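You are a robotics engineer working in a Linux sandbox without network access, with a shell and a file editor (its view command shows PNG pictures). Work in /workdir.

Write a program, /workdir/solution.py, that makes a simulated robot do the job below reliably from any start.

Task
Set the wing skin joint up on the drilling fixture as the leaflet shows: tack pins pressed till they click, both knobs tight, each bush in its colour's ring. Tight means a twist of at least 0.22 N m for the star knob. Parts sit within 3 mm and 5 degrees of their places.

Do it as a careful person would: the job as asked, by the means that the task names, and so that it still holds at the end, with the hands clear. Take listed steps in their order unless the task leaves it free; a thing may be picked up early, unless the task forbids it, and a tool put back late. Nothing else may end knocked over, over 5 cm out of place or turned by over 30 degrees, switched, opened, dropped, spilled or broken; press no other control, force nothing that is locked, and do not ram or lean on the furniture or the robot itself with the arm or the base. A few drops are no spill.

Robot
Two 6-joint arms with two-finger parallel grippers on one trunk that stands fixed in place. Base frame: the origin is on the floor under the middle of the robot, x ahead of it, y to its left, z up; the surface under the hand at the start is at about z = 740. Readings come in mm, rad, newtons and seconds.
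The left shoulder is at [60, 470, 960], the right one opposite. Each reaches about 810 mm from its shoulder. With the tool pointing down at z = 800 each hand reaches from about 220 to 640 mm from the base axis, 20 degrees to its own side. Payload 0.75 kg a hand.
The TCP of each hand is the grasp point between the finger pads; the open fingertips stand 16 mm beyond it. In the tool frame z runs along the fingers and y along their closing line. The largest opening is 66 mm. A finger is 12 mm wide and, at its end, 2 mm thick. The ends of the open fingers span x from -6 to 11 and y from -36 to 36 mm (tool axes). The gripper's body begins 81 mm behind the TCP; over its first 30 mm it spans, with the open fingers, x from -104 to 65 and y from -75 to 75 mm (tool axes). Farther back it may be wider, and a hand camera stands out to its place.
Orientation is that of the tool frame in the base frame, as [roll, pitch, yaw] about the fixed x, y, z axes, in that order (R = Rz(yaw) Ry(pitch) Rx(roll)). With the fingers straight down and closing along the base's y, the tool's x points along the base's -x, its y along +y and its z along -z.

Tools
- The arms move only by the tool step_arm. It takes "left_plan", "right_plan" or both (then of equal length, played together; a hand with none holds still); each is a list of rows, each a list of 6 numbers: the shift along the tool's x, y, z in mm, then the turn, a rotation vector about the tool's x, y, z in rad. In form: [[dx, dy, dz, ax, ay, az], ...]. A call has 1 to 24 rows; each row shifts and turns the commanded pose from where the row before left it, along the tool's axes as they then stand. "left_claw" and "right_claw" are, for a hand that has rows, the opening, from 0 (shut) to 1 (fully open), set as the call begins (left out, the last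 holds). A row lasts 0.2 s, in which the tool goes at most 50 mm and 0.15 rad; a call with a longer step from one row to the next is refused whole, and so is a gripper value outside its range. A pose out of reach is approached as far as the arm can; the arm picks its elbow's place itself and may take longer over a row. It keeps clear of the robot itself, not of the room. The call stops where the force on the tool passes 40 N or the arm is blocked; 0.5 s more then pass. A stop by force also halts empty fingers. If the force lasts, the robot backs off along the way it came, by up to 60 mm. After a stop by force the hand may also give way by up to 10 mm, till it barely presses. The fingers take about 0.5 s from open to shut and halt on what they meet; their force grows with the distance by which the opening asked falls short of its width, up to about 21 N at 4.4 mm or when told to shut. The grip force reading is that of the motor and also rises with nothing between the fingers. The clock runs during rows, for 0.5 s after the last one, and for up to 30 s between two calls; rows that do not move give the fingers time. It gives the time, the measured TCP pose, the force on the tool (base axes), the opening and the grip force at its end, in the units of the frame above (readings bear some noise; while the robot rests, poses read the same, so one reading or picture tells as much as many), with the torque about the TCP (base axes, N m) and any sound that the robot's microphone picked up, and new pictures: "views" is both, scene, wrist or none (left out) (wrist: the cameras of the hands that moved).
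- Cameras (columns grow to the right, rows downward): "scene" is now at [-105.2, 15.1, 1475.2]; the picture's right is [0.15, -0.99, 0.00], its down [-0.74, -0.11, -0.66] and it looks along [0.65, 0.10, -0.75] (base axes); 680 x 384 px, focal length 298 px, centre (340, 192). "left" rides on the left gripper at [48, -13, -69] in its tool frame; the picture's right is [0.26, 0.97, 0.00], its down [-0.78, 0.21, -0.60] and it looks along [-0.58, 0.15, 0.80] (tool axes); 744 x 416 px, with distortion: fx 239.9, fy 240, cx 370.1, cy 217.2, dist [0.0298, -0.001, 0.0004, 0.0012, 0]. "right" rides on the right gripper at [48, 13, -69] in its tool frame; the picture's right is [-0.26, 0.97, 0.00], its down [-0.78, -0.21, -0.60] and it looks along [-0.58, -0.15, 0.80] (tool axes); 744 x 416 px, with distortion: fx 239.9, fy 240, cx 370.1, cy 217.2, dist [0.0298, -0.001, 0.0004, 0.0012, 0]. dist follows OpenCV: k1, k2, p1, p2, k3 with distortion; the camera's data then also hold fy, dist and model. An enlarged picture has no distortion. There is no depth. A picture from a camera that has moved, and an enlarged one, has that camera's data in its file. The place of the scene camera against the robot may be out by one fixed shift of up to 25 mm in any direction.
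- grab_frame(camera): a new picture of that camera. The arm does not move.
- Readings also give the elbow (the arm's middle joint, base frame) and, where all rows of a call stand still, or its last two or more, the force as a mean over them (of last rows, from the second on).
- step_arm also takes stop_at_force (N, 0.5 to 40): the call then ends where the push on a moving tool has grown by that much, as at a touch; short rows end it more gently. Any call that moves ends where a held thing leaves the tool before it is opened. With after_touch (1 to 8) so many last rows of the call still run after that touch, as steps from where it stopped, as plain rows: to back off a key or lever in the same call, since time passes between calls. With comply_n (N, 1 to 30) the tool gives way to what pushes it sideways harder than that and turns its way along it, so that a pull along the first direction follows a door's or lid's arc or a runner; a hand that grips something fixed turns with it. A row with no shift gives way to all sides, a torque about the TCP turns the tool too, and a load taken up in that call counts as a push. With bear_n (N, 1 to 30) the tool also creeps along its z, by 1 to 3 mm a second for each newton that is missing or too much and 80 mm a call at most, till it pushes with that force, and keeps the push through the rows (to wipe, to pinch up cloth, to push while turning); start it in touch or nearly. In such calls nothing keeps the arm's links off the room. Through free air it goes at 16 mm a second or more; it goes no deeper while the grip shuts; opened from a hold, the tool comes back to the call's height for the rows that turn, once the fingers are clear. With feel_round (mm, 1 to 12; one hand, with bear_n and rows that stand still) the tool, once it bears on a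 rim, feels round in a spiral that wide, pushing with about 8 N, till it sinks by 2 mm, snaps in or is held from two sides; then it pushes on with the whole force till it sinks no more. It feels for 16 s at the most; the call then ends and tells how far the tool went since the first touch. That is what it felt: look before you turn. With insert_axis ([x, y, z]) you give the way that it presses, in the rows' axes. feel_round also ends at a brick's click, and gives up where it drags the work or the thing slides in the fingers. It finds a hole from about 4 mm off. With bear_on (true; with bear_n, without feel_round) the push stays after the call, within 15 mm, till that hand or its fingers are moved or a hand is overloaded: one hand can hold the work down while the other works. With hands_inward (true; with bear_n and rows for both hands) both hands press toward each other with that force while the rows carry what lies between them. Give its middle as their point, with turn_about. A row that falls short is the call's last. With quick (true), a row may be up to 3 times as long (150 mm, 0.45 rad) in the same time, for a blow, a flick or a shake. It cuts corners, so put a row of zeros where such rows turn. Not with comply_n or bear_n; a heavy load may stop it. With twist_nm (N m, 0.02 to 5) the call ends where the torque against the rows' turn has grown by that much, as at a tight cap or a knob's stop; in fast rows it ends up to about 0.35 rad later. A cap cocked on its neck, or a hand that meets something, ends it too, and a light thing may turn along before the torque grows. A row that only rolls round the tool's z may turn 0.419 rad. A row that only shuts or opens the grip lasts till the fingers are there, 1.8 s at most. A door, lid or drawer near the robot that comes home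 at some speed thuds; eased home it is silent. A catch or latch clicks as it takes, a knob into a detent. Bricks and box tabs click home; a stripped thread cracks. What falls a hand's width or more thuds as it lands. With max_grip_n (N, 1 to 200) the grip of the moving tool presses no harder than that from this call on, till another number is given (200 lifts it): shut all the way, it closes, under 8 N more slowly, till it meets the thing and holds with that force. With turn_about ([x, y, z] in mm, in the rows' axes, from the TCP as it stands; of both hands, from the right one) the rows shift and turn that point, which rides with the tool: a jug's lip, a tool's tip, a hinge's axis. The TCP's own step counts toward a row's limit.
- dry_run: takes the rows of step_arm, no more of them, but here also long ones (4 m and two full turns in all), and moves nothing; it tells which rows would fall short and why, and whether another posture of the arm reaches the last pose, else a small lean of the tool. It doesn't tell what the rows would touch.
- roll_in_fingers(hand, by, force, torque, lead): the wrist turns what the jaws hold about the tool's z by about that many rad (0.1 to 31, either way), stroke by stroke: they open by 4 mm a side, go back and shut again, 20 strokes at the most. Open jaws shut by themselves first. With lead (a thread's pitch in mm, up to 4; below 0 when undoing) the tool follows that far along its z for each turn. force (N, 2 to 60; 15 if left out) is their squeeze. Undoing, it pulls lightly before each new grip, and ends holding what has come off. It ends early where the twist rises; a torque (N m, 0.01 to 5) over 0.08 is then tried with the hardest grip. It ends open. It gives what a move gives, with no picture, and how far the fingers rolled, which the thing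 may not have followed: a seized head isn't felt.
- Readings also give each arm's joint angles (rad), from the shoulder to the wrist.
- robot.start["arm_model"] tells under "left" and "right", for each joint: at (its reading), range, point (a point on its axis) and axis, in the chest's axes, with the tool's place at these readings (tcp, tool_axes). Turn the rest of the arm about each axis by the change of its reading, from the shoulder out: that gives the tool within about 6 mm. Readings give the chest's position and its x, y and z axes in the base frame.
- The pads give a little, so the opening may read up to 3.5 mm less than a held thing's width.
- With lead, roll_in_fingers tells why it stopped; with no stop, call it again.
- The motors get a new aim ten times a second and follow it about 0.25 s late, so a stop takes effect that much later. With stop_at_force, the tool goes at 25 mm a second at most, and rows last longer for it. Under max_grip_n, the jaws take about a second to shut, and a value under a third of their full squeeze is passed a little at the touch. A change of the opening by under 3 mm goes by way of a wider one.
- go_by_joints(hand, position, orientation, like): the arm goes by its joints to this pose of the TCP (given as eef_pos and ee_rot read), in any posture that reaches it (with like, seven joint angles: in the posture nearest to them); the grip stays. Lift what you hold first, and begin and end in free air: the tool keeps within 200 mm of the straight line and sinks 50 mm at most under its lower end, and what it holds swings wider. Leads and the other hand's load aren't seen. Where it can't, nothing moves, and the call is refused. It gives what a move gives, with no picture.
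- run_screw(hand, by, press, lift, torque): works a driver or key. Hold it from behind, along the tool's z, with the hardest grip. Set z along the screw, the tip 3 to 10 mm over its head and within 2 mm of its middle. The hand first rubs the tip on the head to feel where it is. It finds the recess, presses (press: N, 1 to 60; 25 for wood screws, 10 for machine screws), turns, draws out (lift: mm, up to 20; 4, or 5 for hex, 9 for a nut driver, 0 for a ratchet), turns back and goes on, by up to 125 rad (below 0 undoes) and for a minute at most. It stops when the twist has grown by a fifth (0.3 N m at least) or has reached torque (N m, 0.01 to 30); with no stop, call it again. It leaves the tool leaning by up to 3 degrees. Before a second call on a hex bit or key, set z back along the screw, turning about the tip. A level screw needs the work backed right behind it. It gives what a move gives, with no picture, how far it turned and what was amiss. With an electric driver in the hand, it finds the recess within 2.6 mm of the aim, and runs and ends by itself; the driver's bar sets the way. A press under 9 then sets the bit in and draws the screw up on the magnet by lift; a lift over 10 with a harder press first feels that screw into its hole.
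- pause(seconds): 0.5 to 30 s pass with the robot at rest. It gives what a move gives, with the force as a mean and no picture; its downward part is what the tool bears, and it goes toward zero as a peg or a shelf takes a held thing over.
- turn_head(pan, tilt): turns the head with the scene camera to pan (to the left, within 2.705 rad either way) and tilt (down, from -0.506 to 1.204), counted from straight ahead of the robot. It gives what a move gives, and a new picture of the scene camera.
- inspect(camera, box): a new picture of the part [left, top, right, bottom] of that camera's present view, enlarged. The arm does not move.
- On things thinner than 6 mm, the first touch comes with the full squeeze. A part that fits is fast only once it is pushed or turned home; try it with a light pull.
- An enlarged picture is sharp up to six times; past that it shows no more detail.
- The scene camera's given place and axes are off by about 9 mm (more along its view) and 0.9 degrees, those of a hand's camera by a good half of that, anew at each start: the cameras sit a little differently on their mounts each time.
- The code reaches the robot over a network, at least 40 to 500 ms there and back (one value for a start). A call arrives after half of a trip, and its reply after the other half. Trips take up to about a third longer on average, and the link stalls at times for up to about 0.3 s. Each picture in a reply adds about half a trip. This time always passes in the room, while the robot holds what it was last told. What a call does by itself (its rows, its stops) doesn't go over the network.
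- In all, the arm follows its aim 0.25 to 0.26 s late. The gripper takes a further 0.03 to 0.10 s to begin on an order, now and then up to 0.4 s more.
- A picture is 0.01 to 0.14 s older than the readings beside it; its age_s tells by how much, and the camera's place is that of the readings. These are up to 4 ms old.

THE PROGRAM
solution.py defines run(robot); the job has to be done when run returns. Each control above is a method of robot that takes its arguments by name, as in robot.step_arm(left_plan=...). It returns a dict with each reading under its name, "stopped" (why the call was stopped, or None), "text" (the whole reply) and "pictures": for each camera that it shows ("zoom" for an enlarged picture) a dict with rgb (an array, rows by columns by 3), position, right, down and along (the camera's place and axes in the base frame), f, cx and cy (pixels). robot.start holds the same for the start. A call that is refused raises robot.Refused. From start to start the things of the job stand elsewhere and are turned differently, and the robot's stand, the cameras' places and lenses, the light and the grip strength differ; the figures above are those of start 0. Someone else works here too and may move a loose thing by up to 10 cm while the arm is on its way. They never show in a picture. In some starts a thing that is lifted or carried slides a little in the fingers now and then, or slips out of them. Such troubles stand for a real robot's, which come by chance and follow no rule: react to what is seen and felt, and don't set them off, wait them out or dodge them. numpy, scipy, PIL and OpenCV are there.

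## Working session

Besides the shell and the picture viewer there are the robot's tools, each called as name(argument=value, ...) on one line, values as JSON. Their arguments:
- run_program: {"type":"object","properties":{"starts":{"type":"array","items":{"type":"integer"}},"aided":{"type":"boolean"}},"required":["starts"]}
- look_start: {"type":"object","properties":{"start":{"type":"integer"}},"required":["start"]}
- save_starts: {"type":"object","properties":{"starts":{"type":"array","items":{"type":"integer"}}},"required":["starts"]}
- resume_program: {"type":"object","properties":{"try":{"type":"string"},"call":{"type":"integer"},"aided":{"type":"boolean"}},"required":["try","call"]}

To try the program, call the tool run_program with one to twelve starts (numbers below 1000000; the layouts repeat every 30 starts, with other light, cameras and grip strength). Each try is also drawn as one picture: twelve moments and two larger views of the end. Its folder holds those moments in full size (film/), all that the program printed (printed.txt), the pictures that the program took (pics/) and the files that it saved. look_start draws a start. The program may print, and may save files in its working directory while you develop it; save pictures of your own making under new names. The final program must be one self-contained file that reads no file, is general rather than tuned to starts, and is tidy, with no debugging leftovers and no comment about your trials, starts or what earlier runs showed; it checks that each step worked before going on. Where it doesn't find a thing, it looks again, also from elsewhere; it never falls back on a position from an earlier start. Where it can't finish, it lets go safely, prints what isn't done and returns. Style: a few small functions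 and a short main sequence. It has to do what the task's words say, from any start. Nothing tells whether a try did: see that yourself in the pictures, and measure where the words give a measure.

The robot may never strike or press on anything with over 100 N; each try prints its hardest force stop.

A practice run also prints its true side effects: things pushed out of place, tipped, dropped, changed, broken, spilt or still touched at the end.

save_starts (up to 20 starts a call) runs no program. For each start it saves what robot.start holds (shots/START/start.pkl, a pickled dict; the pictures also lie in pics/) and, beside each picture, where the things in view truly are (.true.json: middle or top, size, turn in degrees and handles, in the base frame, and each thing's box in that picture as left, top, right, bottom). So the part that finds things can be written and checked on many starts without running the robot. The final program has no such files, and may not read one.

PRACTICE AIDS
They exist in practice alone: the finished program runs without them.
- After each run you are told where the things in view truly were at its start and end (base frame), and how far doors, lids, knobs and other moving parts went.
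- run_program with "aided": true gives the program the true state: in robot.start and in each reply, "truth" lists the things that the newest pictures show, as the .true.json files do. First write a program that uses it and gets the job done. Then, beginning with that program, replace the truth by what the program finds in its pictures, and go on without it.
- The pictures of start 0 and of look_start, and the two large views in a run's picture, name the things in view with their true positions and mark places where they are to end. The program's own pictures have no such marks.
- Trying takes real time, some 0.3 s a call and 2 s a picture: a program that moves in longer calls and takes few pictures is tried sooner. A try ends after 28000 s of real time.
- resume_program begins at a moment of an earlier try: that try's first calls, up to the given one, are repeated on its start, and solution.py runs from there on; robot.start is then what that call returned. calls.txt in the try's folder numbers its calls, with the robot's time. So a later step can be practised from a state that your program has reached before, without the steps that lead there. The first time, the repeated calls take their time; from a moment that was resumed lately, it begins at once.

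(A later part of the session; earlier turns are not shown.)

```bash
cd /workdir && cat src/b_parts.py src/c_fit.py
```

```text
SIDES = (-1, 1)
CORNERS = list(itertools.product(SIDES, SIDES))
RINGS = [(-50, 16, 'yellow'), (50, -16, 'yellow'), (50, 16, 'blue'), (-50, -16, 'blue'),
         (0, 16, 'white'), (0, -16, 'white')]
LONG = dict(board=85, skin=100, stringer=155, jig=155)
BUSHES = ('blue', 'yellow', 'white')
BLOCK_HOLES = list(itertools.product((-92, -46, 0, 46, 92), (-25, 25)))


def fixture_model():
    solids = [Hull([(x * (185 - a), y * (85 - b), z) for x, y in CORNERS for a, b in ((0, 10), (10, 0), (3, 3))
                    for z in (0, 11.8)], 'plate')]
    for x in SIDES:
        solids += [box(100 * x, 0, 30, 160, 11.8, 28, 'steel'), box(155 * x, 0, 40, 58, 11.8, 31.7, 'steel'),
                   Rod(155 * x, 0, 3.9, 31.7, 88, 'steel', 's')]
    for x, y in CORNERS:
        solids += [disc(100 * x, 21 * y, 3.2, 28), Rod(100 * x, 58 * y, 3, 28, 37.5, 'steel', 's'),
                   box(72.5 * x, 30 * y, 25, 8, 11.8, 22, 'steel'), Rod(166 * x, 66 * y, 5.3, 12, 16, 'steel', '')]
    return solids


def knob_model():
    lobe = ((0, 0), (-np.pi / 6, 14.2), (-.22, 18.2), (0, 20), (.22, 18.2), (np.pi / 6, 14.2))
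    return [Hull([(r * np.cos(a + k * np.pi / 3), r * np.sin(a + k * np.pi / 3), z) for a, r in lobe for z in (11, 26)],
                 'black') for k in range(6)] + [Rod(0, 0, 10, 0, 11, 'steel', 's'), disc(0, 0, 4, 26)]


def finger_model(side):
    tip = itertools.product((-2.2, 7.9), (0, 1.37 * side), (16,))
    middle = itertools.product((-18.45, 16.85), (4.4 * side, 22.2 * side), (-30,))
    root = [(x, y * side, z) for x, z in ((-18, -29), (18.5, -29), (26, -41), (-24, -55), (28, -50), (-22, -85), (19, -85))
            for y in (2.5, 27)]
    return [Hull([*tip, *middle], 'black'), Hull(root, 'black', False)]


MODELS = {
    'fixture': fixture_model(),
    'board': [box(0, 0, 168.6, 49.3, 0, 15.2, 'brown')],
    'skin': [box(0, 0, 250, 74.8, 0, 3.6, 'alu'), box(0, 12, 160, 3.9, 3.6, 23.5, 'alu')]
            + [disc(100 * x, y, 3.4, 3.6) for x in SIDES for y in (20, -17)],
    'stringer': [box(0, 0, 344, 58.2, 0, 3.7, 'green'), box(0, 0, 250, 3.8, 3.7, 23.4, 'green')]
                + [disc(100 * x, 21 * y, 3.4, 3.7) for x, y in CORNERS] + [disc(155 * x, 0, 4.4, 3.7) for x in SIDES],
    'jig': [box(0, 0, 150, 58, 0, 12, 'red'), box(0, 0, 344, 22, 0, 12, 'red')] + [disc(155 * x, 0, 4.4, 12) for x in SIDES]
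           + [disc(x, y, 12.4, 12, colour, 1) for x, y, colour in RINGS] + [disc(x, y, 6.8, 12) for x, y, _ in RINGS],
    'block': [box(0, 0, 228, 92, 0, 32, 'grey')] + [disc(x, y, 7.1, 32) for x, y in BLOCK_HOLES],
    'pin': [Rod(0, 0, 6.4, 14, 51, 'copper'), Rod(0, 0, 3.1, 51, 60, 'steel', 's'), Rod(0, 0, 2.9, 0, 14, 'steel', 's')],
    'spacer': [Rod(0, 0, 11, 0, 24, 'brass'), disc(0, 0, 4.4, 24)],
    'knob': knob_model(),
    'leaflet': [Hull([(x, y + z * .52, z) for x in (-213, 213) for y in (0, 4) for z in (low, low + 52)], 'paper')
                for low in range(0, 260, 52)],
    'palm': [box(0, 0, 50, 150, -115, -81, 'black', False), box(50, 0, 30, 56, -111, -62, 'black', False),
             box(-62, 0, 84, 50, -150, -81, 'black', False), box(0, 0, 64, 64, -230, -110, 'black', False)],
    'link': [box(0, 0, 76, 76, -30, 330, 'black', False)],
    **{('finger', side): finger_model(side) for side in SIDES},
    **{colour: [Rod(0, 0, 10, 29, 42, colour), Rod(0, 0, 6, 0, 29, 'steel', 's'), disc(0, 0, 3.3, 42)] for colour in BUSHES},
}


# ---------------------------------------------------------------- fitting models to pictures

def tone(rgb):
    """Colour coordinates in which brightness counts less than hue."""
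    level = np.log(np.maximum(np.asarray(rgb, np.float32), 0) + 25)
    return level - .6 * level.mean(-1, keepdims=True)


class View:
    """A picture, taken by the camera that a body stands for."""

    def __init__(self, picture, camera):
        self.camera, self.f = camera, picture['f']
        self.centre = np.array([picture['cx'], picture['cy']]) - .5
        self.rgb = picture['rgb']
        self.smooth = cv2.GaussianBlur(self.rgb.astype(np.float32), (0, 0), .8)
        self.size = np.array(self.rgb.shape[1::-1])
        some = self.smooth[::8, ::8].reshape(-1, 3)
        wood = some[(norm(unit(some) - unit(np.array(COLOURS['wood'])), axis=1) < .06) & (some[:, 0] > 90)]
        self.gain = COLOURS['wood'] / np.median(wood, axis=0) if len(wood) > 150 else np.full(3, 1.15)

    def masks(self):
        """For each of the COLOURS, the pixels that it explains about as well as any other, in light or shade."""
        seen = tone(self.smooth * self.gain)
        off = {name: np.minimum(*(norm(seen - tone(np.multiply(rgb, shade)), axis=2) for shade in (1, .62)))
               for name, rgb in COLOURS.items()}
        least = np.min(list(off.values()), axis=0)
        masks = {name: distance < np.minimum(least + .07, .4) for name, distance in off.items()}
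        return {**masks, 'print': ~masks['wood']}

    def project(self, points):
        seen = apply(inv(self.camera.frame), points)
        return self.f * seen[..., :2] / np.maximum(seen[..., 2:], 1e-3) + self.centre

    def rays(self, pixels):
        pixels = np.atleast_2d(pixels)
        return unit(np.c_[(pixels - self.centre) / self.f, np.ones(len(pixels))] @ self.camera.frame[:3, :3].T)

    def on_level(self, pixels, z):
        rays = self.rays(pixels)
        return self.camera.place + rays * (z - self.camera.place[2]) / rays[:, 2:]

    def shows(self, pixels, margin=3):
        return ((pixels > margin) & (pixels < self.size - 1 - margin)).all(-1)

    def colours(self, pixels):
        grid = np.asarray(pixels, np.float32).reshape(len(pixels), -1, 2)
        found = cv2.remap(self.smooth, grid[..., 0], grid[..., 1], cv2.INTER_CUBIC, borderMode=cv2.BORDER_REPLICATE)
        return found.reshape(pixels.shape[:-1] + (3,))

    def flow(self, points, motion):
        """Pixel motion of points, for each of their motions (points x motions x 3)."""
        axes = self.camera.frame[:3, :3]
        seen, motion = ((points - self.camera.place) @ axes)[:, None], motion @ axes
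        return self.f / seen[..., 2:] * (motion[..., :2] - seen[..., :2] / seen[..., 2:] * motion[..., 2:])


def cast(eye, rays, bodies):
    """Depth, expected colour and body index of what each ray meets first."""
    depth = np.where(rays[:, 2] < -.05, (TABLE - 6 - eye[2]) / np.minimum(rays[:, 2], -.05), 1e4)
    colour, owner = np.tile(np.array(COLOURS['wood'], float), (len(rays), 1)), np.full(len(rays), -1)
    for index, body in enumerate(bodies):
        frame = body.frame
        start, ways = apply(inv(frame), eye), rays @ frame[:3, :3]
        for solid in body.solids:
            to = solid.middle - start
            near = np.flatnonzero(to @ to - np.maximum(ways @ to, 0) ** 2 <= solid.reach ** 2)
            if len(near):
                far, normal = solid.hit(start, ways[near])
                first = far < depth[near]
                shade = .6 + .4 * (normal[first] @ frame[2, :3])
                near = near[first]
                depth[near], owner[near] = far[first], index
                colour[near] = shade[:, None] * COLOURS[solid.colour]
    return depth, colour, owner


class Edges:
    """Points on the visible edges of some bodies in a view, with the colour step expected across each."""

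    def __init__(self, view, bodies, scene, spacing=7):
        self.view, eye, parts = view, view.camera.place, [(np.zeros((0, 3)), np.zeros((0, 3)), np.zeros(0, int))]
        for index, body in enumerate(bodies):
            frame = body.frame
            start = apply(inv(frame), eye)
            for solid in body.solids:
                if solid.has_edges:
                    step = max(spacing * norm(solid.middle - start) / view.f, .5)
                    parts += [(apply(frame, p), t @ frame[:3, :3].T, np.full(len(p), index))
                              for p, t in solid.edges(start, step)]
        points, tangents, owner = map(np.concatenate, zip(*parts))
        keep = view.shows(view.project(points), 5) & ((points - eye) @ view.camera.frame[:3, 2] > 15)
        points, tangents, owner = points[keep], tangents[keep], owner[keep]
        pixels = view.project(points)
        way = view.flow(points, tangents[:, None])[:, 0]
        normal = unit(way) @ np.array([[0., 1], [-1, 0]])
        depth, colour, _ = cast(eye, view.rays(np.r_[pixels, pixels + 1.5 * normal, pixels - 1.5 * normal]), scene)
        colour = colour.reshape(3, -1, 3)
        step, far = colour[1] - colour[2], norm(points - eye, axis=1)
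        keep = (depth[:len(far)] > far - .6) & (norm(step, axis=1) > 14) & (norm(way, axis=1) > .15 * view.f / far)
        self.points, self.pixels, self.normal, self.step = points[keep], pixels[keep], normal[keep], unit(step[keep])
        self.owner = np.array(bodies + [None])[owner[keep]]

    def strength(self, reach):
        """How well the picture shows the expected step, at each whole offset along the normals."""
        if not len(self.pixels):
            return np.zeros((0, 2 * reach + 1))
        line = self.pixels[:, None] + np.arange(-reach - 1, reach + 2)[:, None] * self.normal[:, None]
        side = 2 * self.normal[:, None, ::-1] * (1, -1)
        left, right = self.view.colours(line + side), self.view.colours(line - side)
        mean = (left + right + self.view.colours(line)) / 3
        slope = (mean[:, 2:] - mean[:, :-2]) / 2
        size = norm(slope, axis=2)
        fitting = np.maximum((slope * self.step[:, None]).sum(2), .35 * size)
        crossing = norm(left - right, axis=2)[:, 1:-1] / 4
        return fitting * size ** 2 / (size ** 2 + 3 * crossing ** 2 + 1e-6) * self.view.shows(line[:, 1:-1], 1)


def peaks(strength):
    """Edge quality from 0 to 1 at the strength's local maxima, and their offsets between pixels."""
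    before, after = np.roll(strength, 1, 1), np.roll(strength, -1, 1)
    top = (strength >= before) & (strength > after) & (strength > 2)
    top[:, [0, -1]] = False
    fine = np.clip((after - before) / (2 * (2 * strength - before - after) + 1e-6), -.5, .5)
    return top * strength ** 2 / (strength ** 2 + 36), fine + np.arange(strength.shape[1]) - strength.shape[1] // 2


def search(quality, slopes, start, weight, random):
    """The parameters that put most points on edges: a cross-entropy search within the prior."""
    reach, rows = quality.shape[1] // 2, np.arange(len(quality))
    mean, spread = np.zeros(len(start)), np.eye(len(start)) * 1.1
    for _ in range(14):
        trials = mean + random.standard_normal((300, len(start))) @ spread.T
        trials[0], trials[1] = mean, 0
        moves = trials @ slopes.T
        blur = np.clip(.3 * np.sqrt(moves.var(0).mean()), 1, 8)
        field = gaussian_filter1d(maximum_filter1d(quality, 2 * int(blur) + 1, axis=1), blur * .7, axis=1, mode='constant')
        score = field[rows, np.clip(np.rint(moves).astype(int) + reach, 0, 2 * reach)] @ weight
        order = np.argsort(.5 * ((trials + start) ** 2).sum(1) - score)
        best = trials[order[:30]]
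        spread = np.linalg.cholesky(.75 * np.atleast_2d(np.cov((best - mean).T)) + .25 * spread @ spread.T
                                    + 1e-9 * np.eye(len(start)))
        mean = best[:12].mean(0)
    return mean


def loose(shift, tilt, axes=np.eye(3), pivot=(0, 0, 0)):
    """A prior: twists of one standard deviation, as columns. Tilts are in degrees, about a pivot off the origin."""
    sigma = np.r_[np.broadcast_to(shift, 3), np.radians(np.broadcast_to(tilt, 3))]
    twists = np.kron(np.eye(2), axes) * sigma
    twists[:3] += np.cross(pivot, twists[3:].T).T
    return twists[:, sigma > 0]


class Fit:
    """Moves the free bodies, within their priors, till the bodies' edges lie on those of the views."""

    def __init__(self, views, bodies, scene, free, rounds=2):
        self.views, self.bodies, self.scene, self.free = views, bodies, scene, free
        self.first = {body: body.local for body in free}
        ends = np.cumsum([0] + [prior.shape[1] for prior in free.values()])
        self.span = {body: slice(a, b) for body, a, b in zip(free, ends, ends[1:])}
        self.x, self.info = np.zeros(ends[-1]), np.eye(ends[-1])
        random = np.random.default_rng(0)
        for scale in (1, .35, .2)[:rounds]:
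            edges, slopes, weight = self.linearise(9)
            if len(slopes) >= 8:
                reach = int(np.clip(3 * scale * np.percentile(norm(slopes, axis=1), 80), 6, 110))
                quality = peaks(np.concatenate([e.strength(reach) for e in edges]))[0]
                self.move(scale * search(quality, slopes * scale, self.x * scale, weight * .5, random))
        for width in (2.2, 1.2):
            self.refine(width)

    def linearise(self, spacing):
        edges = [Edges(view, self.bodies, self.scene, spacing) for view in self.views]
        slopes = []
        for e in edges:
            motion = np.zeros((len(e.points), len(self.x), 3))
            for body, prior in self.free.items():
                share = np.array([owner.rides_on(body) for owner in e.owner], float) - e.view.camera.rides_on(body)
                arm = (e.points - body.place)[:, None]
                motion[:, self.span[body]] = share[:, None, None] * (prior[:3].T + np.cross(prior[3:].T, arm))
            slopes.append((e.view.flow(e.points, motion) * e.normal[:, None]).sum(2))
        self.owner = np.concatenate([e.owner for e in edges])
        self.source = np.concatenate([np.full(len(e.owner), i) for i, e in enumerate(edges)])
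        group = np.array([self.bodies.index(o) for o in self.owner], int) * len(edges) + self.source
        coarse = np.concatenate([.3 * e.view.f / norm(e.points - e.view.camera.place, axis=1) for e in edges])
        weight = np.minimum(1, np.sqrt(120 / np.maximum(np.bincount(group), 1)))[group]
        return edges, np.concatenate(slopes), weight / np.maximum(coarse, 1) ** 2

    def move(self, by):
        self.x = self.x + by
        for body in sorted(self.free, key=lambda b: -sum(b.rides_on(other) for other in self.free)):
            body.frame = nudged(body.frame, self.free[body] @ by[self.span[body]])

    def refine(self, width):
        self.edges, slopes, weight = self.linearise(6)
        quality, offset = peaks(np.concatenate([e.strength(7) for e in self.edges]))
        by, rows = np.zeros(len(self.x)), np.arange(len(slopes))
        for _ in range(8):
            miss = offset - (slopes @ by)[:, None]
            trust = quality * np.exp(-.5 * (miss / width) ** 2)
            pick = trust.argmax(1)
            pull = slopes.T * (trust[rows, pick] * weight)
            self.info = pull @ slopes + np.eye(len(by))
            by = np.linalg.solve(self.info, pull @ offset[rows, pick] - self.x)
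        self.miss = miss[rows, pick]
        self.found = (np.abs(self.miss) < 1.6) & (quality[rows, pick] > .2)
        self.move(by)

    def support(self, body=None, view=None):
        """The share and the number of edge points that the pictures bear out."""
        mine = np.array([body is None or owner is body for owner in self.owner], bool)
        if view is not None:
            mine &= self.source == self.views.index(view)
        return self.found[mine].sum() / max(mine.sum(), 1), int(self.found[mine].sum())

    def spread(self, body):
        """The covariance that is left of the body's twist."""
        part = self.span[body]
        return self.free[body] @ inv(self.info)[part, part] @ self.free[body].T

    def undo(self):
        for body, frame in self.first.items():
            body.local = frame


def camera_frame(picture):
    axes = Rotation.from_matrix(np.c_[picture['right'], picture['down'], picture['along']]).as_matrix()
    return pose(picture['position'], axes)
```

```bash
cd /workdir && cat src/d_kin.py src/f_survey.py src/e_arm.py
```

```text
# ---------------------------------------------------------------- kinematics

UPPER, ELBOW_BEND, FOREARM, HAND = 305.85, .1961, 300., 199.75
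LOWEST, HIGHEST = np.array([-3., -1.75, .1, -2.9, .12, -2.95]), np.array([3., 1.17, 3., 2.9, 2.1, 2.95])


def about(axis, angle):
    c, s = np.cos(angle), np.sin(angle)
    return np.array([[c, 0, s], [0, 1, 0], [-s, 0, c]] if axis == 'y' else [[c, -s, 0], [s, c, 0], [0, 0, 1]])


def links(shoulder, q):
    """The frames of the six joints, and the tool's."""
    frames, frame = [], pose(shoulder)
    offsets = (0 * UP, 0 * UP, UPPER * about('y', ELBOW_BEND)[:, 2], 0 * UP, FOREARM * UP, 0 * UP)
    for axis, angle, offset in zip('zyyzyz', q, offsets):
        frame = frame @ pose(offset, about(axis, angle))
        frames.append(frame)
    return frames + [frame @ pose(HAND * UP)]


def jacobian(shoulder, q):
    *frames, tool = links(shoulder, q)
    axes = np.array([frame[:3, column] for frame, column in zip(frames, (2, 1, 1, 2, 1, 2))])
    return np.c_[np.cross(axes, [tool[:3, 3] - frame[:3, 3] for frame in frames]), axes].T


def joints_for(shoulder, tool):
    """The joint angles for a tool frame, elbow up, and the distance from the shoulder to the wrist."""
    x, y, z = wrist = tool[:3, 3] - HAND * tool[:3, 2] - shoulder
    stretch = norm(wrist)
    inner = np.arccos(np.clip((UPPER ** 2 + stretch ** 2 - FOREARM ** 2) / (2 * UPPER * stretch), -1, 1))
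    outer = np.arccos(np.clip((stretch ** 2 - UPPER ** 2 - FOREARM ** 2) / (2 * UPPER * FOREARM), -1, 1))
    q = [np.arctan2(y, x), np.arctan2(np.hypot(x, y), z) - inner - ELBOW_BEND, outer + ELBOW_BEND]
    r = (about('z', q[0]) @ about('y', q[1] + q[2])).T @ tool[:3, :3]
    q += [np.arctan2(r[1, 2], r[0, 2]), np.arccos(np.clip(r[2, 2], -1, 1)), np.arctan2(r[2, 1], -r[2, 0])]
    return np.array(q), stretch


def hand_axes(heading, lean):
    """Fingers down, leaning forward along the heading, with the camera on their near side."""
    return about('z', heading) @ about('y', np.pi - lean)
# ---------------------------------------------------------------- finding things

MAP_CORNER, MAP_SIZE = np.array([100., -820.]), np.array([900, 1640])
TURNS = dict(fixture=2, block=2, board=2, stringer=2, jig=2, skin=1, leaflet=1, knob=6)
WANTED = dict(fixture=1, jig=1, stringer=1, board=1, skin=2, block=1, leaflet=1,
              pin=4, knob=2, spacer=2, blue=2, yellow=2, white=2)


def paint(image, points, value):
    """Fills the outline of some points, given as columns and rows."""
    cv2.fillConvexPoly(image, cv2.convexHull(np.rint(np.clip(points, -3e3, 3e3) * 8).astype(np.int32)), value, shift=3)


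def evidence(view, body, scene):
    """The share of the body's visible pixels that look more like it than like what is behind it."""
    corners = view.project(apply(body.frame, np.concatenate([solid.points for solid in body.solids])))
    low, high = np.maximum(corners.min(0), 0), np.minimum(corners.max(0), view.size - 1)
    if (high - low < 2).any():
        return 0., 0
    pixels = np.stack(np.meshgrid(*np.linspace(low, high, 30).T), -1).reshape(-1, 2)
    others = [other for other in scene if other is not body]
    _, with_it, owner = cast(view.camera.place, view.rays(pixels), [body] + others)
    pixels, with_it = pixels[owner == 0], with_it[owner == 0]
    without = cast(view.camera.place, view.rays(pixels), others)[1]
    telling = norm(tone(with_it) - tone(without), axis=1) > .15
    seen = tone(view.gain * view.colours(pixels)) if len(pixels) else with_it
    like, unlike = norm(seen - tone(with_it), axis=1), norm(seen - tone(without), axis=1)
    return ((like < unlike) & (like < .4))[telling].sum() / max(telling.sum(), 1), telling.sum()


def unexplained(view, scene, colour):
    """The pixels of a colour that no known thing accounts for."""
    covered = {name: np.zeros(view.size[::-1], np.uint8) for name in COLOURS}
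    for body in scene:
        for solid in body.solids:
            corners = apply(body.frame, solid.points)
            if ((corners - view.camera.place) @ view.camera.frame[:3, 2] > 5).all():
                paint(covered[solid.colour], view.project(corners), 1)
    mask = view.masks[colour] | view.masks['grey'] & (colour == 'black')
    for name, area in covered.items():
        anything = name in (colour, 'paper', 'black') or colour == 'print'
        mask = mask & ~((cv2.dilate(area, np.ones((3, 3))) > 0) & (view.masks[name] | anything))
    return mask.astype(np.float32)


def colour_map(views, scene, colour, heights, cell):
    """From above: where something unknown of a colour may reach through the given heights."""
    xs, ys = (corner + np.arange(0, size, cell) for corner, size in zip(MAP_CORNER, MAP_SIZE))
    points = np.stack(np.broadcast_arrays(xs[None], ys[:, None], TABLE + np.reshape(heights, (-1, 1, 1))), -1)
    found = np.zeros(points.shape[1:3], np.float32)
    for view in views:
        mask = unexplained(view, scene, colour)
        layers = [cv2.remap(mask, layer[..., 0], layer[..., 1], cv2.INTER_LINEAR)
                  for layer in view.project(points).astype(np.float32)]
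        found = np.maximum(found, np.min(layers, axis=0))
    return found


def stencil(shape, frame, cell):
    """A filter that answers to the colour of the shape's first solid, with none of it around."""
    reach = int(max(norm(apply(frame, solid.points)[:, :2], axis=1).max() for solid in shape) / cell) + 5
    inside, whole = np.zeros((2, 2 * reach + 1, 2 * reach + 1), np.float32)
    for solid in sorted(shape, key=lambda solid: apply(frame, solid.points)[:, 2].max()):
        corners = apply(frame, solid.points)[:, :2] / cell + reach
        paint(inside, corners, float(solid.colour == shape[0].colour))
        paint(whole, corners, 1)
    around = cv2.dilate(whole, np.ones((9, 9))) - cv2.dilate(whole, np.ones((3, 3)))
    return inside / inside.sum() - .6 * around / around.sum()


def guesses(kind, views, scene, region, count):
    """The frames on the bench where a thing of this kind is most likely to stand."""
    shape = [box(0, 20, 426, 40, -1, 0, 'print')] if kind == 'leaflet' else MODELS[kind]
    main = shape[0]
    cell = 4 if main.reach > 50 else 2
    seen = colour_map(views, scene, main.colour, np.percentile(main.points[:, 2], (0, 100)), cell)
    yaws = np.arange(0, 2 * np.pi / TURNS[kind], .1 if cell > 2 else .26) if kind in TURNS else [0.]
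    if kind == 'leaflet':
        yaws = -np.pi / 2 + np.arange(-.5, .5, .03)
    scores = np.array([cv2.filter2D(seen, -1, stencil(shape, flat(0, 0, 0, yaw), cell),
                                    borderType=cv2.BORDER_CONSTANT) for yaw in yaws])
    best, frames = np.ascontiguousarray(scores.max(0)), []
    places = MAP_CORNER + cell * np.stack(np.indices(best.shape)[::-1], -1)
    best[((places < region[0]) | (places > region[1])).any(-1)] = 0
    for body in scene:
        for solid in body.solids:
            corners = apply(body.frame, solid.points)
            if corners[:, 2].min() < TABLE + 15:
                paint(best, (corners[:, :2] - MAP_CORNER) / cell, 0)
    while len(frames) < count and best.max() > .15:
        at = np.unravel_index(best.argmax(), best.shape)
        frames.append(flat(*places[at], TABLE, yaws[scores[:, at[0], at[1]].argmax()]))
        best[norm(places - places[at], axis=-1) < max(14, main.reach / 4)] = 0
    return frames


def on_bench(body, shift, tilt):
    """The prior of a thing that stands level."""
    return loose((shift, shift, 0), (0, 0, tilt * (body.kind in TURNS)))


def likeness(body, views, scene, prior, more=()):
    """Fits a body to the views; tells from 0 to 1 how well they show it there."""
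    views = [view for view in views if view.shows(view.project(body.place), -60)]
    if not views:
        return 0.
    fit = Fit(views, [body], scene + [body] * (body not in scene), {body: prior, **dict(more)})
    share, count = np.transpose([evidence(view, body, scene) for view in views])
    return fit.support()[0] * (share @ count) / (count.sum() + 10)


def search_bench(kind, views, scene, region):
    """The likeliest thing of a kind that is not yet in the scene, and how like it the views are."""
    frames = guesses(kind, views, scene, region, 5 if kind not in TURNS or kind == 'knob' else 2)
    if kind == 'skin':
        frames += [frame @ flat(0, 0, 0, np.pi) for frame in frames]
    if kind == 'pin':
        frames = [block.frame @ flat(x, y, 14) for block in scene if block.kind == 'block' for x, y in BLOCK_HOLES]
    best = 0., None
    for frame in frames:
        body = Body(kind, frame)
        if all(norm(other.place - body.place) > 19 for other in scene if other.kind == kind):
            shift = 1 if kind == 'pin' else 12 if kind == 'leaflet' else 4
            score = likeness(body, views, scene, on_bench(body, shift, 10 if kind == 'knob' else 2.5))
            best = max(best, (score, body), key=lambda found: found[0])
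    return best




# ---------------------------------------------------------------- the arms

PINCH = np.array([2.8, 0., 11.])
WIDEST = 66.
STRETCH = 592.
LAG = np.array([-.006, -.009, 0, 0, -.003, 0])
EASING = np.linspace(1, 0, 15) ** 2


class Relief:
    """The heights of some bodies, seen from above."""

    def __init__(self, bodies, middle=(550, 0), reach=900, cell=4.):
        self.corner, self.cell, self.widened = np.array(middle[:2]) - reach, cell, {}
        self.heights = np.full((int(2 * reach / cell),) * 2, TABLE, np.float32)
        solids = [apply(body.frame, solid.points) for body in bodies for solid in body.solids]
        for corners in sorted(solids, key=lambda corners: corners[:, 2].max()):
            paint(self.heights, (corners[:, :2] - self.corner) / cell, corners[:, 2].max())

    def clearance(self, points, margin):
        """How high the points are, at the least, above all that is within a margin of them."""
        if margin not in self.widened:
            size = 2 * round(margin / self.cell) + 1
            self.widened[margin] = cv2.dilate(self.heights, cv2.getStructuringElement(cv2.MORPH_ELLIPSE, (size, size)))
        at = np.clip(np.rint((points[..., :2] - self.corner) / self.cell), 0, len(self.heights) - 1).astype(int)
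        return (points[..., 2] - self.widened[margin][at[..., 1], at[..., 0]]).min(-1)


def between(start, end, share):
    return nudged(start, gap(start, end) * share)


class Arm:
    """An arm with soft joints. Its readings are off, and a Kalman filter learns by how much from its camera."""

    def __init__(self, cell, name, side):
        self.cell, self.name, self.side = cell, name, side
        self.shoulder = np.array([60., 470. * side, 960.])
        self.home = pose((340, 500 * side, 1060), hand_axes(0, 0))
        self.hand, self.links = Body('palm'), [Body('link'), Body('link')]
        self.fingers = [Body(('finger', side), parent=self.hand) for side in SIDES]
        self.errors, self.doubt = np.zeros(21), np.eye(21)
        self.reading, self.command, self.lost, self.held = self.home, None, True, None
        self.read(cell.robot.start)
        self.lens = cell.robot.start['pictures'][name]
        self.camera = Body('camera', inv(self.reading) @ camera_frame(self.lens), self.hand)

    def joints(self, frame):
        return joints_for(self.shoulder, frame)[0]

    def effects(self, reading):
        """How far each of the errors moves the hand off a reading: of the joints, tool, base and a local rest."""
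        return np.c_[jacobian(self.shoulder, self.joints(reading)) * (.02, .02, .025, .05, .04, .06),
                     loose(3, 1, reading[:3, :3]), loose((14, 14, 4), 0), loose(.7, .25)]

    def read(self, reply):
        reading = pose(reply[self.name + '_eef_pos'], Rotation.from_euler('xyz', reply[self.name + '_ee_rot']).as_matrix())
        kept = np.r_[np.ones(15), np.full(6, np.exp(-norm(gap(self.reading, reading) * np.repeat((1, 200), 3)) / 200))]
        self.errors, self.doubt = kept * self.errors, np.outer(kept, kept) * self.doubt + np.diag(1 - kept ** 2)
        self.reading, self.width = reading, reply[self.name + '_grip_width']
        self.force, self.angles = np.array(reply[self.name + '_ft_force']), reply[self.name + '_joint angles']
        self.hand.frame = nudged(reading, self.effects(reading) @ self.errors)
        for finger, side in zip(self.fingers, SIDES):
            finger.local = pose((0, side * self.width / 2, 0))
        frames = links(self.shoulder, self.joints(self.hand.frame))
        self.links[0].frame, self.links[1].frame = frames[1], frames[3]

    def prior(self):
        effects = self.effects(self.reading)
        return np.linalg.cholesky(effects @ self.doubt @ effects.T + np.diag(np.repeat((.2, .001), 3)) ** 2)

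    def learn(self, fit):
        effects, before = self.effects(self.reading), fit.free[self.hand] @ fit.free[self.hand].T
        gain = self.doubt @ effects.T @ inv(before)
        self.errors = self.errors + gain @ gap(fit.first[self.hand], self.hand.frame)
        self.doubt = self.doubt - gain @ (before - fit.spread(self.hand)) @ gain.T

    def reading_at(self, frame):
        reading = frame
        for _ in range(3):
            reading = nudged(frame, -self.effects(reading) @ self.errors)
        return reading

    def trailing(self, reading):
        """How far the command lies off a reading, after a move downward."""
        return jacobian(self.shoulder, self.joints(reading)) @ LAG

    def command_for(self, frame):
        reading = self.reading_at(frame)
        return nudged(reading, self.trailing(reading))

    def anchor(self):
        """Rows only shift the commanded pose; in free air, this sets it to a known one."""
        if self.lost:
            self.command, self.lost = nudged(self.reading, self.trailing(self.reading)), False
            self.cell.call('go_by_joints', hand=self.name, position=self.command[:3, 3].tolist(), like=self.angles,
                           orientation=Rotation.from_matrix(self.command[:3, :3]).as_euler('xyz').tolist())

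    def row_to(self, frame):
        """The row that takes the command to a frame, rounded as the robot does."""
        step = inv(self.command) @ frame
        shift, angles = step[:3, 3].round(1), np.radians(np.degrees(turn_of(step[:3, :3])).round(2))
        self.command = self.command @ pose(shift, turn(angles))
        return [*shift.tolist(), *angles.tolist()]

    def send(self, commands, opening=None, **options):
        """Leads the commanded pose through some frames; tells why that stopped early, if it did."""
        path = []
        for start, end in zip([self.command] + commands, commands):
            count = int(max(norm(gap(start, end)[:3]) / 45, norm(gap(start, end)[3:]) / .14)) + 1
            path += [between(start, end, (i + 1) / count) for i in range(count)]
        if opening is not None:
            options[self.name + '_claw'] = float(np.clip(opening / WIDEST, 0, 1))
        for first in range(0, len(path), 24):
            offset = gap(self.reading, self.command)
            options[self.name + '_plan'] = [self.row_to(frame) for frame in path[first:first + 24]]
            stopped = self.cell.call('step_arm', **options)['stopped']
            if stopped or 'bear_n' in options:
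                self.command, self.lost = nudged(self.reading, offset), True
                return stopped

    def move(self, commands, opening=None, **options):
        """As send, where nothing is expected in the way."""
        stopped = self.send(commands, opening, **options)
        if stopped:
            raise Trouble(f'the {self.name} arm stopped: {stopped}')

    def grip(self, opening, **options):
        return self.send([self.command] * 4, opening, **options)

    def rise(self, height):
        """Straight up by at least that much; friction takes the first part of the way."""
        goal = self.reading[2, 3] + height
        while self.reading[2, 3] < goal - 3 and self.command[2, 3] < goal + 40:
            way = max(goal + 20 - self.command[2, 3], 8)
            self.move([shifted(self.command, UP * way * share) for share in (.1, .2, .35, .55, .8, 1)])
        self.anchor()

    def route(self, goal):
        """Frames that lead up, across above all that is in the way, and down to just above the goal."""
        relief = Relief([thing for thing in self.cell.things if thing is not self.held])
        carried = [self.hand, *self.fingers] + [self.held] * bool(self.held)
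        points = apply(inv(self.hand.frame), np.concatenate([body.outline() for body in carried]))
        start, end = self.joints(self.hand.frame), self.joints(goal)
        count = int(max(norm(gap(self.hand.frame, goal)[:3]) / 28, np.abs(end - start).max() / .09)) + 3
        shares, routes = (1 - np.cos(np.linspace(0, np.pi, count))) / 2, []
        for bend in (0, .15, .3, .45):
            frames = [links(self.shoulder, start + (end - start) * share
                            + bend * np.sin(np.pi * share) * np.array([0, -1, 1.4, 0, 0, 0]))[-1] for share in shares]
            needed = np.array([frame[2, 3] + max(45 - relief.clearance(apply(frame, points), 20), 0) for frame in frames])
            heights = np.minimum(np.maximum.accumulate(needed), np.maximum.accumulate(needed[::-1])[::-1])
            heights = maximum_filter1d(heights, 3)
            routes.append((heights.max() + 100 * bend, [shifted(f, UP * (z - f[2, 3])) for f, z in zip(frames, heights)]))
        return min(routes, key=lambda route: route[0])[1]

    def travel(self, goal, opening=None):
        self.anchor()
        commands = [self.command_for(frame) for frame in self.route(goal)]
        above, last = commands[0][2, 3] - self.command[2, 3], self.command_for(goal)
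        up = [shifted(self.command, UP * z) for z in np.arange(8, above, 16)]
        self.move(up + commands + [nudged(last, self.back_off(last) * share) for share in EASING], opening)

    def back_off(self, frame):
        """A twist upward that turns every joint by more than its friction leaves it free."""
        motions = jacobian(self.shoulder, self.joints(frame))
        sides = np.sign(self.joints(shifted(frame, UP)) - self.joints(frame))
        return np.r_[UP * 24, 0, 0, 0] + motions @ np.r_[.018, sides[[2, 2, 3, 2, 5]] * (-.012, .024, .012, -.012, .016)]

    def settle(self, body, goal, tolerance):
        """Brings the hand, or what it holds, onto a frame, and tells how far off it stays.

        Friction holds the joints wherever they stop, so each correction backs off and comes in the same way again.
        """
        half = LONG.get(body.kind, 0)
        slack = np.array([.006, .006, 0] if half else [.012, .012, .03])
        for tries in range(9):
            miss = gap(body.frame, goal)
            off = max(norm(miss[:2] + np.cross(miss[3:], goal[:3, 0] * half * side)[:2]) for side in SIDES)
            note(f'settle {body.kind} off {off:.2f} miss {miss[:3].round(1)} {(miss[3:] * 1e3).round()}')  #dev
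            if off < tolerance * (1 + tries / 8) and abs(miss[2]) < 2 and norm(miss[3:5]) < .025 or tries == 8:
                return off
            miss[3:] -= np.clip(miss[3:], -slack, slack)
            miss *= 1 if tries == 0 else .7 if tries == 1 else min(.5, 1 / off)
            wanted = nudged(body.frame, miss) @ inv(body.frame) @ self.hand.frame
            last = nudged(self.command, gap(self.reading, self.reading_at(wanted)))
            self.move([nudged(last, self.back_off(last) * share) for share in (.6, 1, *EASING)])

    def slide(self, height, aside=np.zeros(3)):
        """Straight up or down by a height, or till something holds the soft arm back. Tells how far it went."""
        way = gap(self.reading, self.reading_at(shifted(self.hand.frame, aside + UP * height))) / abs(height)
        start, lead, sent = self.reading[2, 3], 12 if height < 0 else 32, 0
        while True:
            gone = (self.reading[2, 3] - start) * np.sign(height)
            step = min(gone + lead, abs(height) + 14 * (height > 0)) - sent
            if step < 2.5 and sent:
                return gone
            self.move([nudged(self.command, way * step * share) for share in (.2, .45, .7, .9, 1)])
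            sent += step
```

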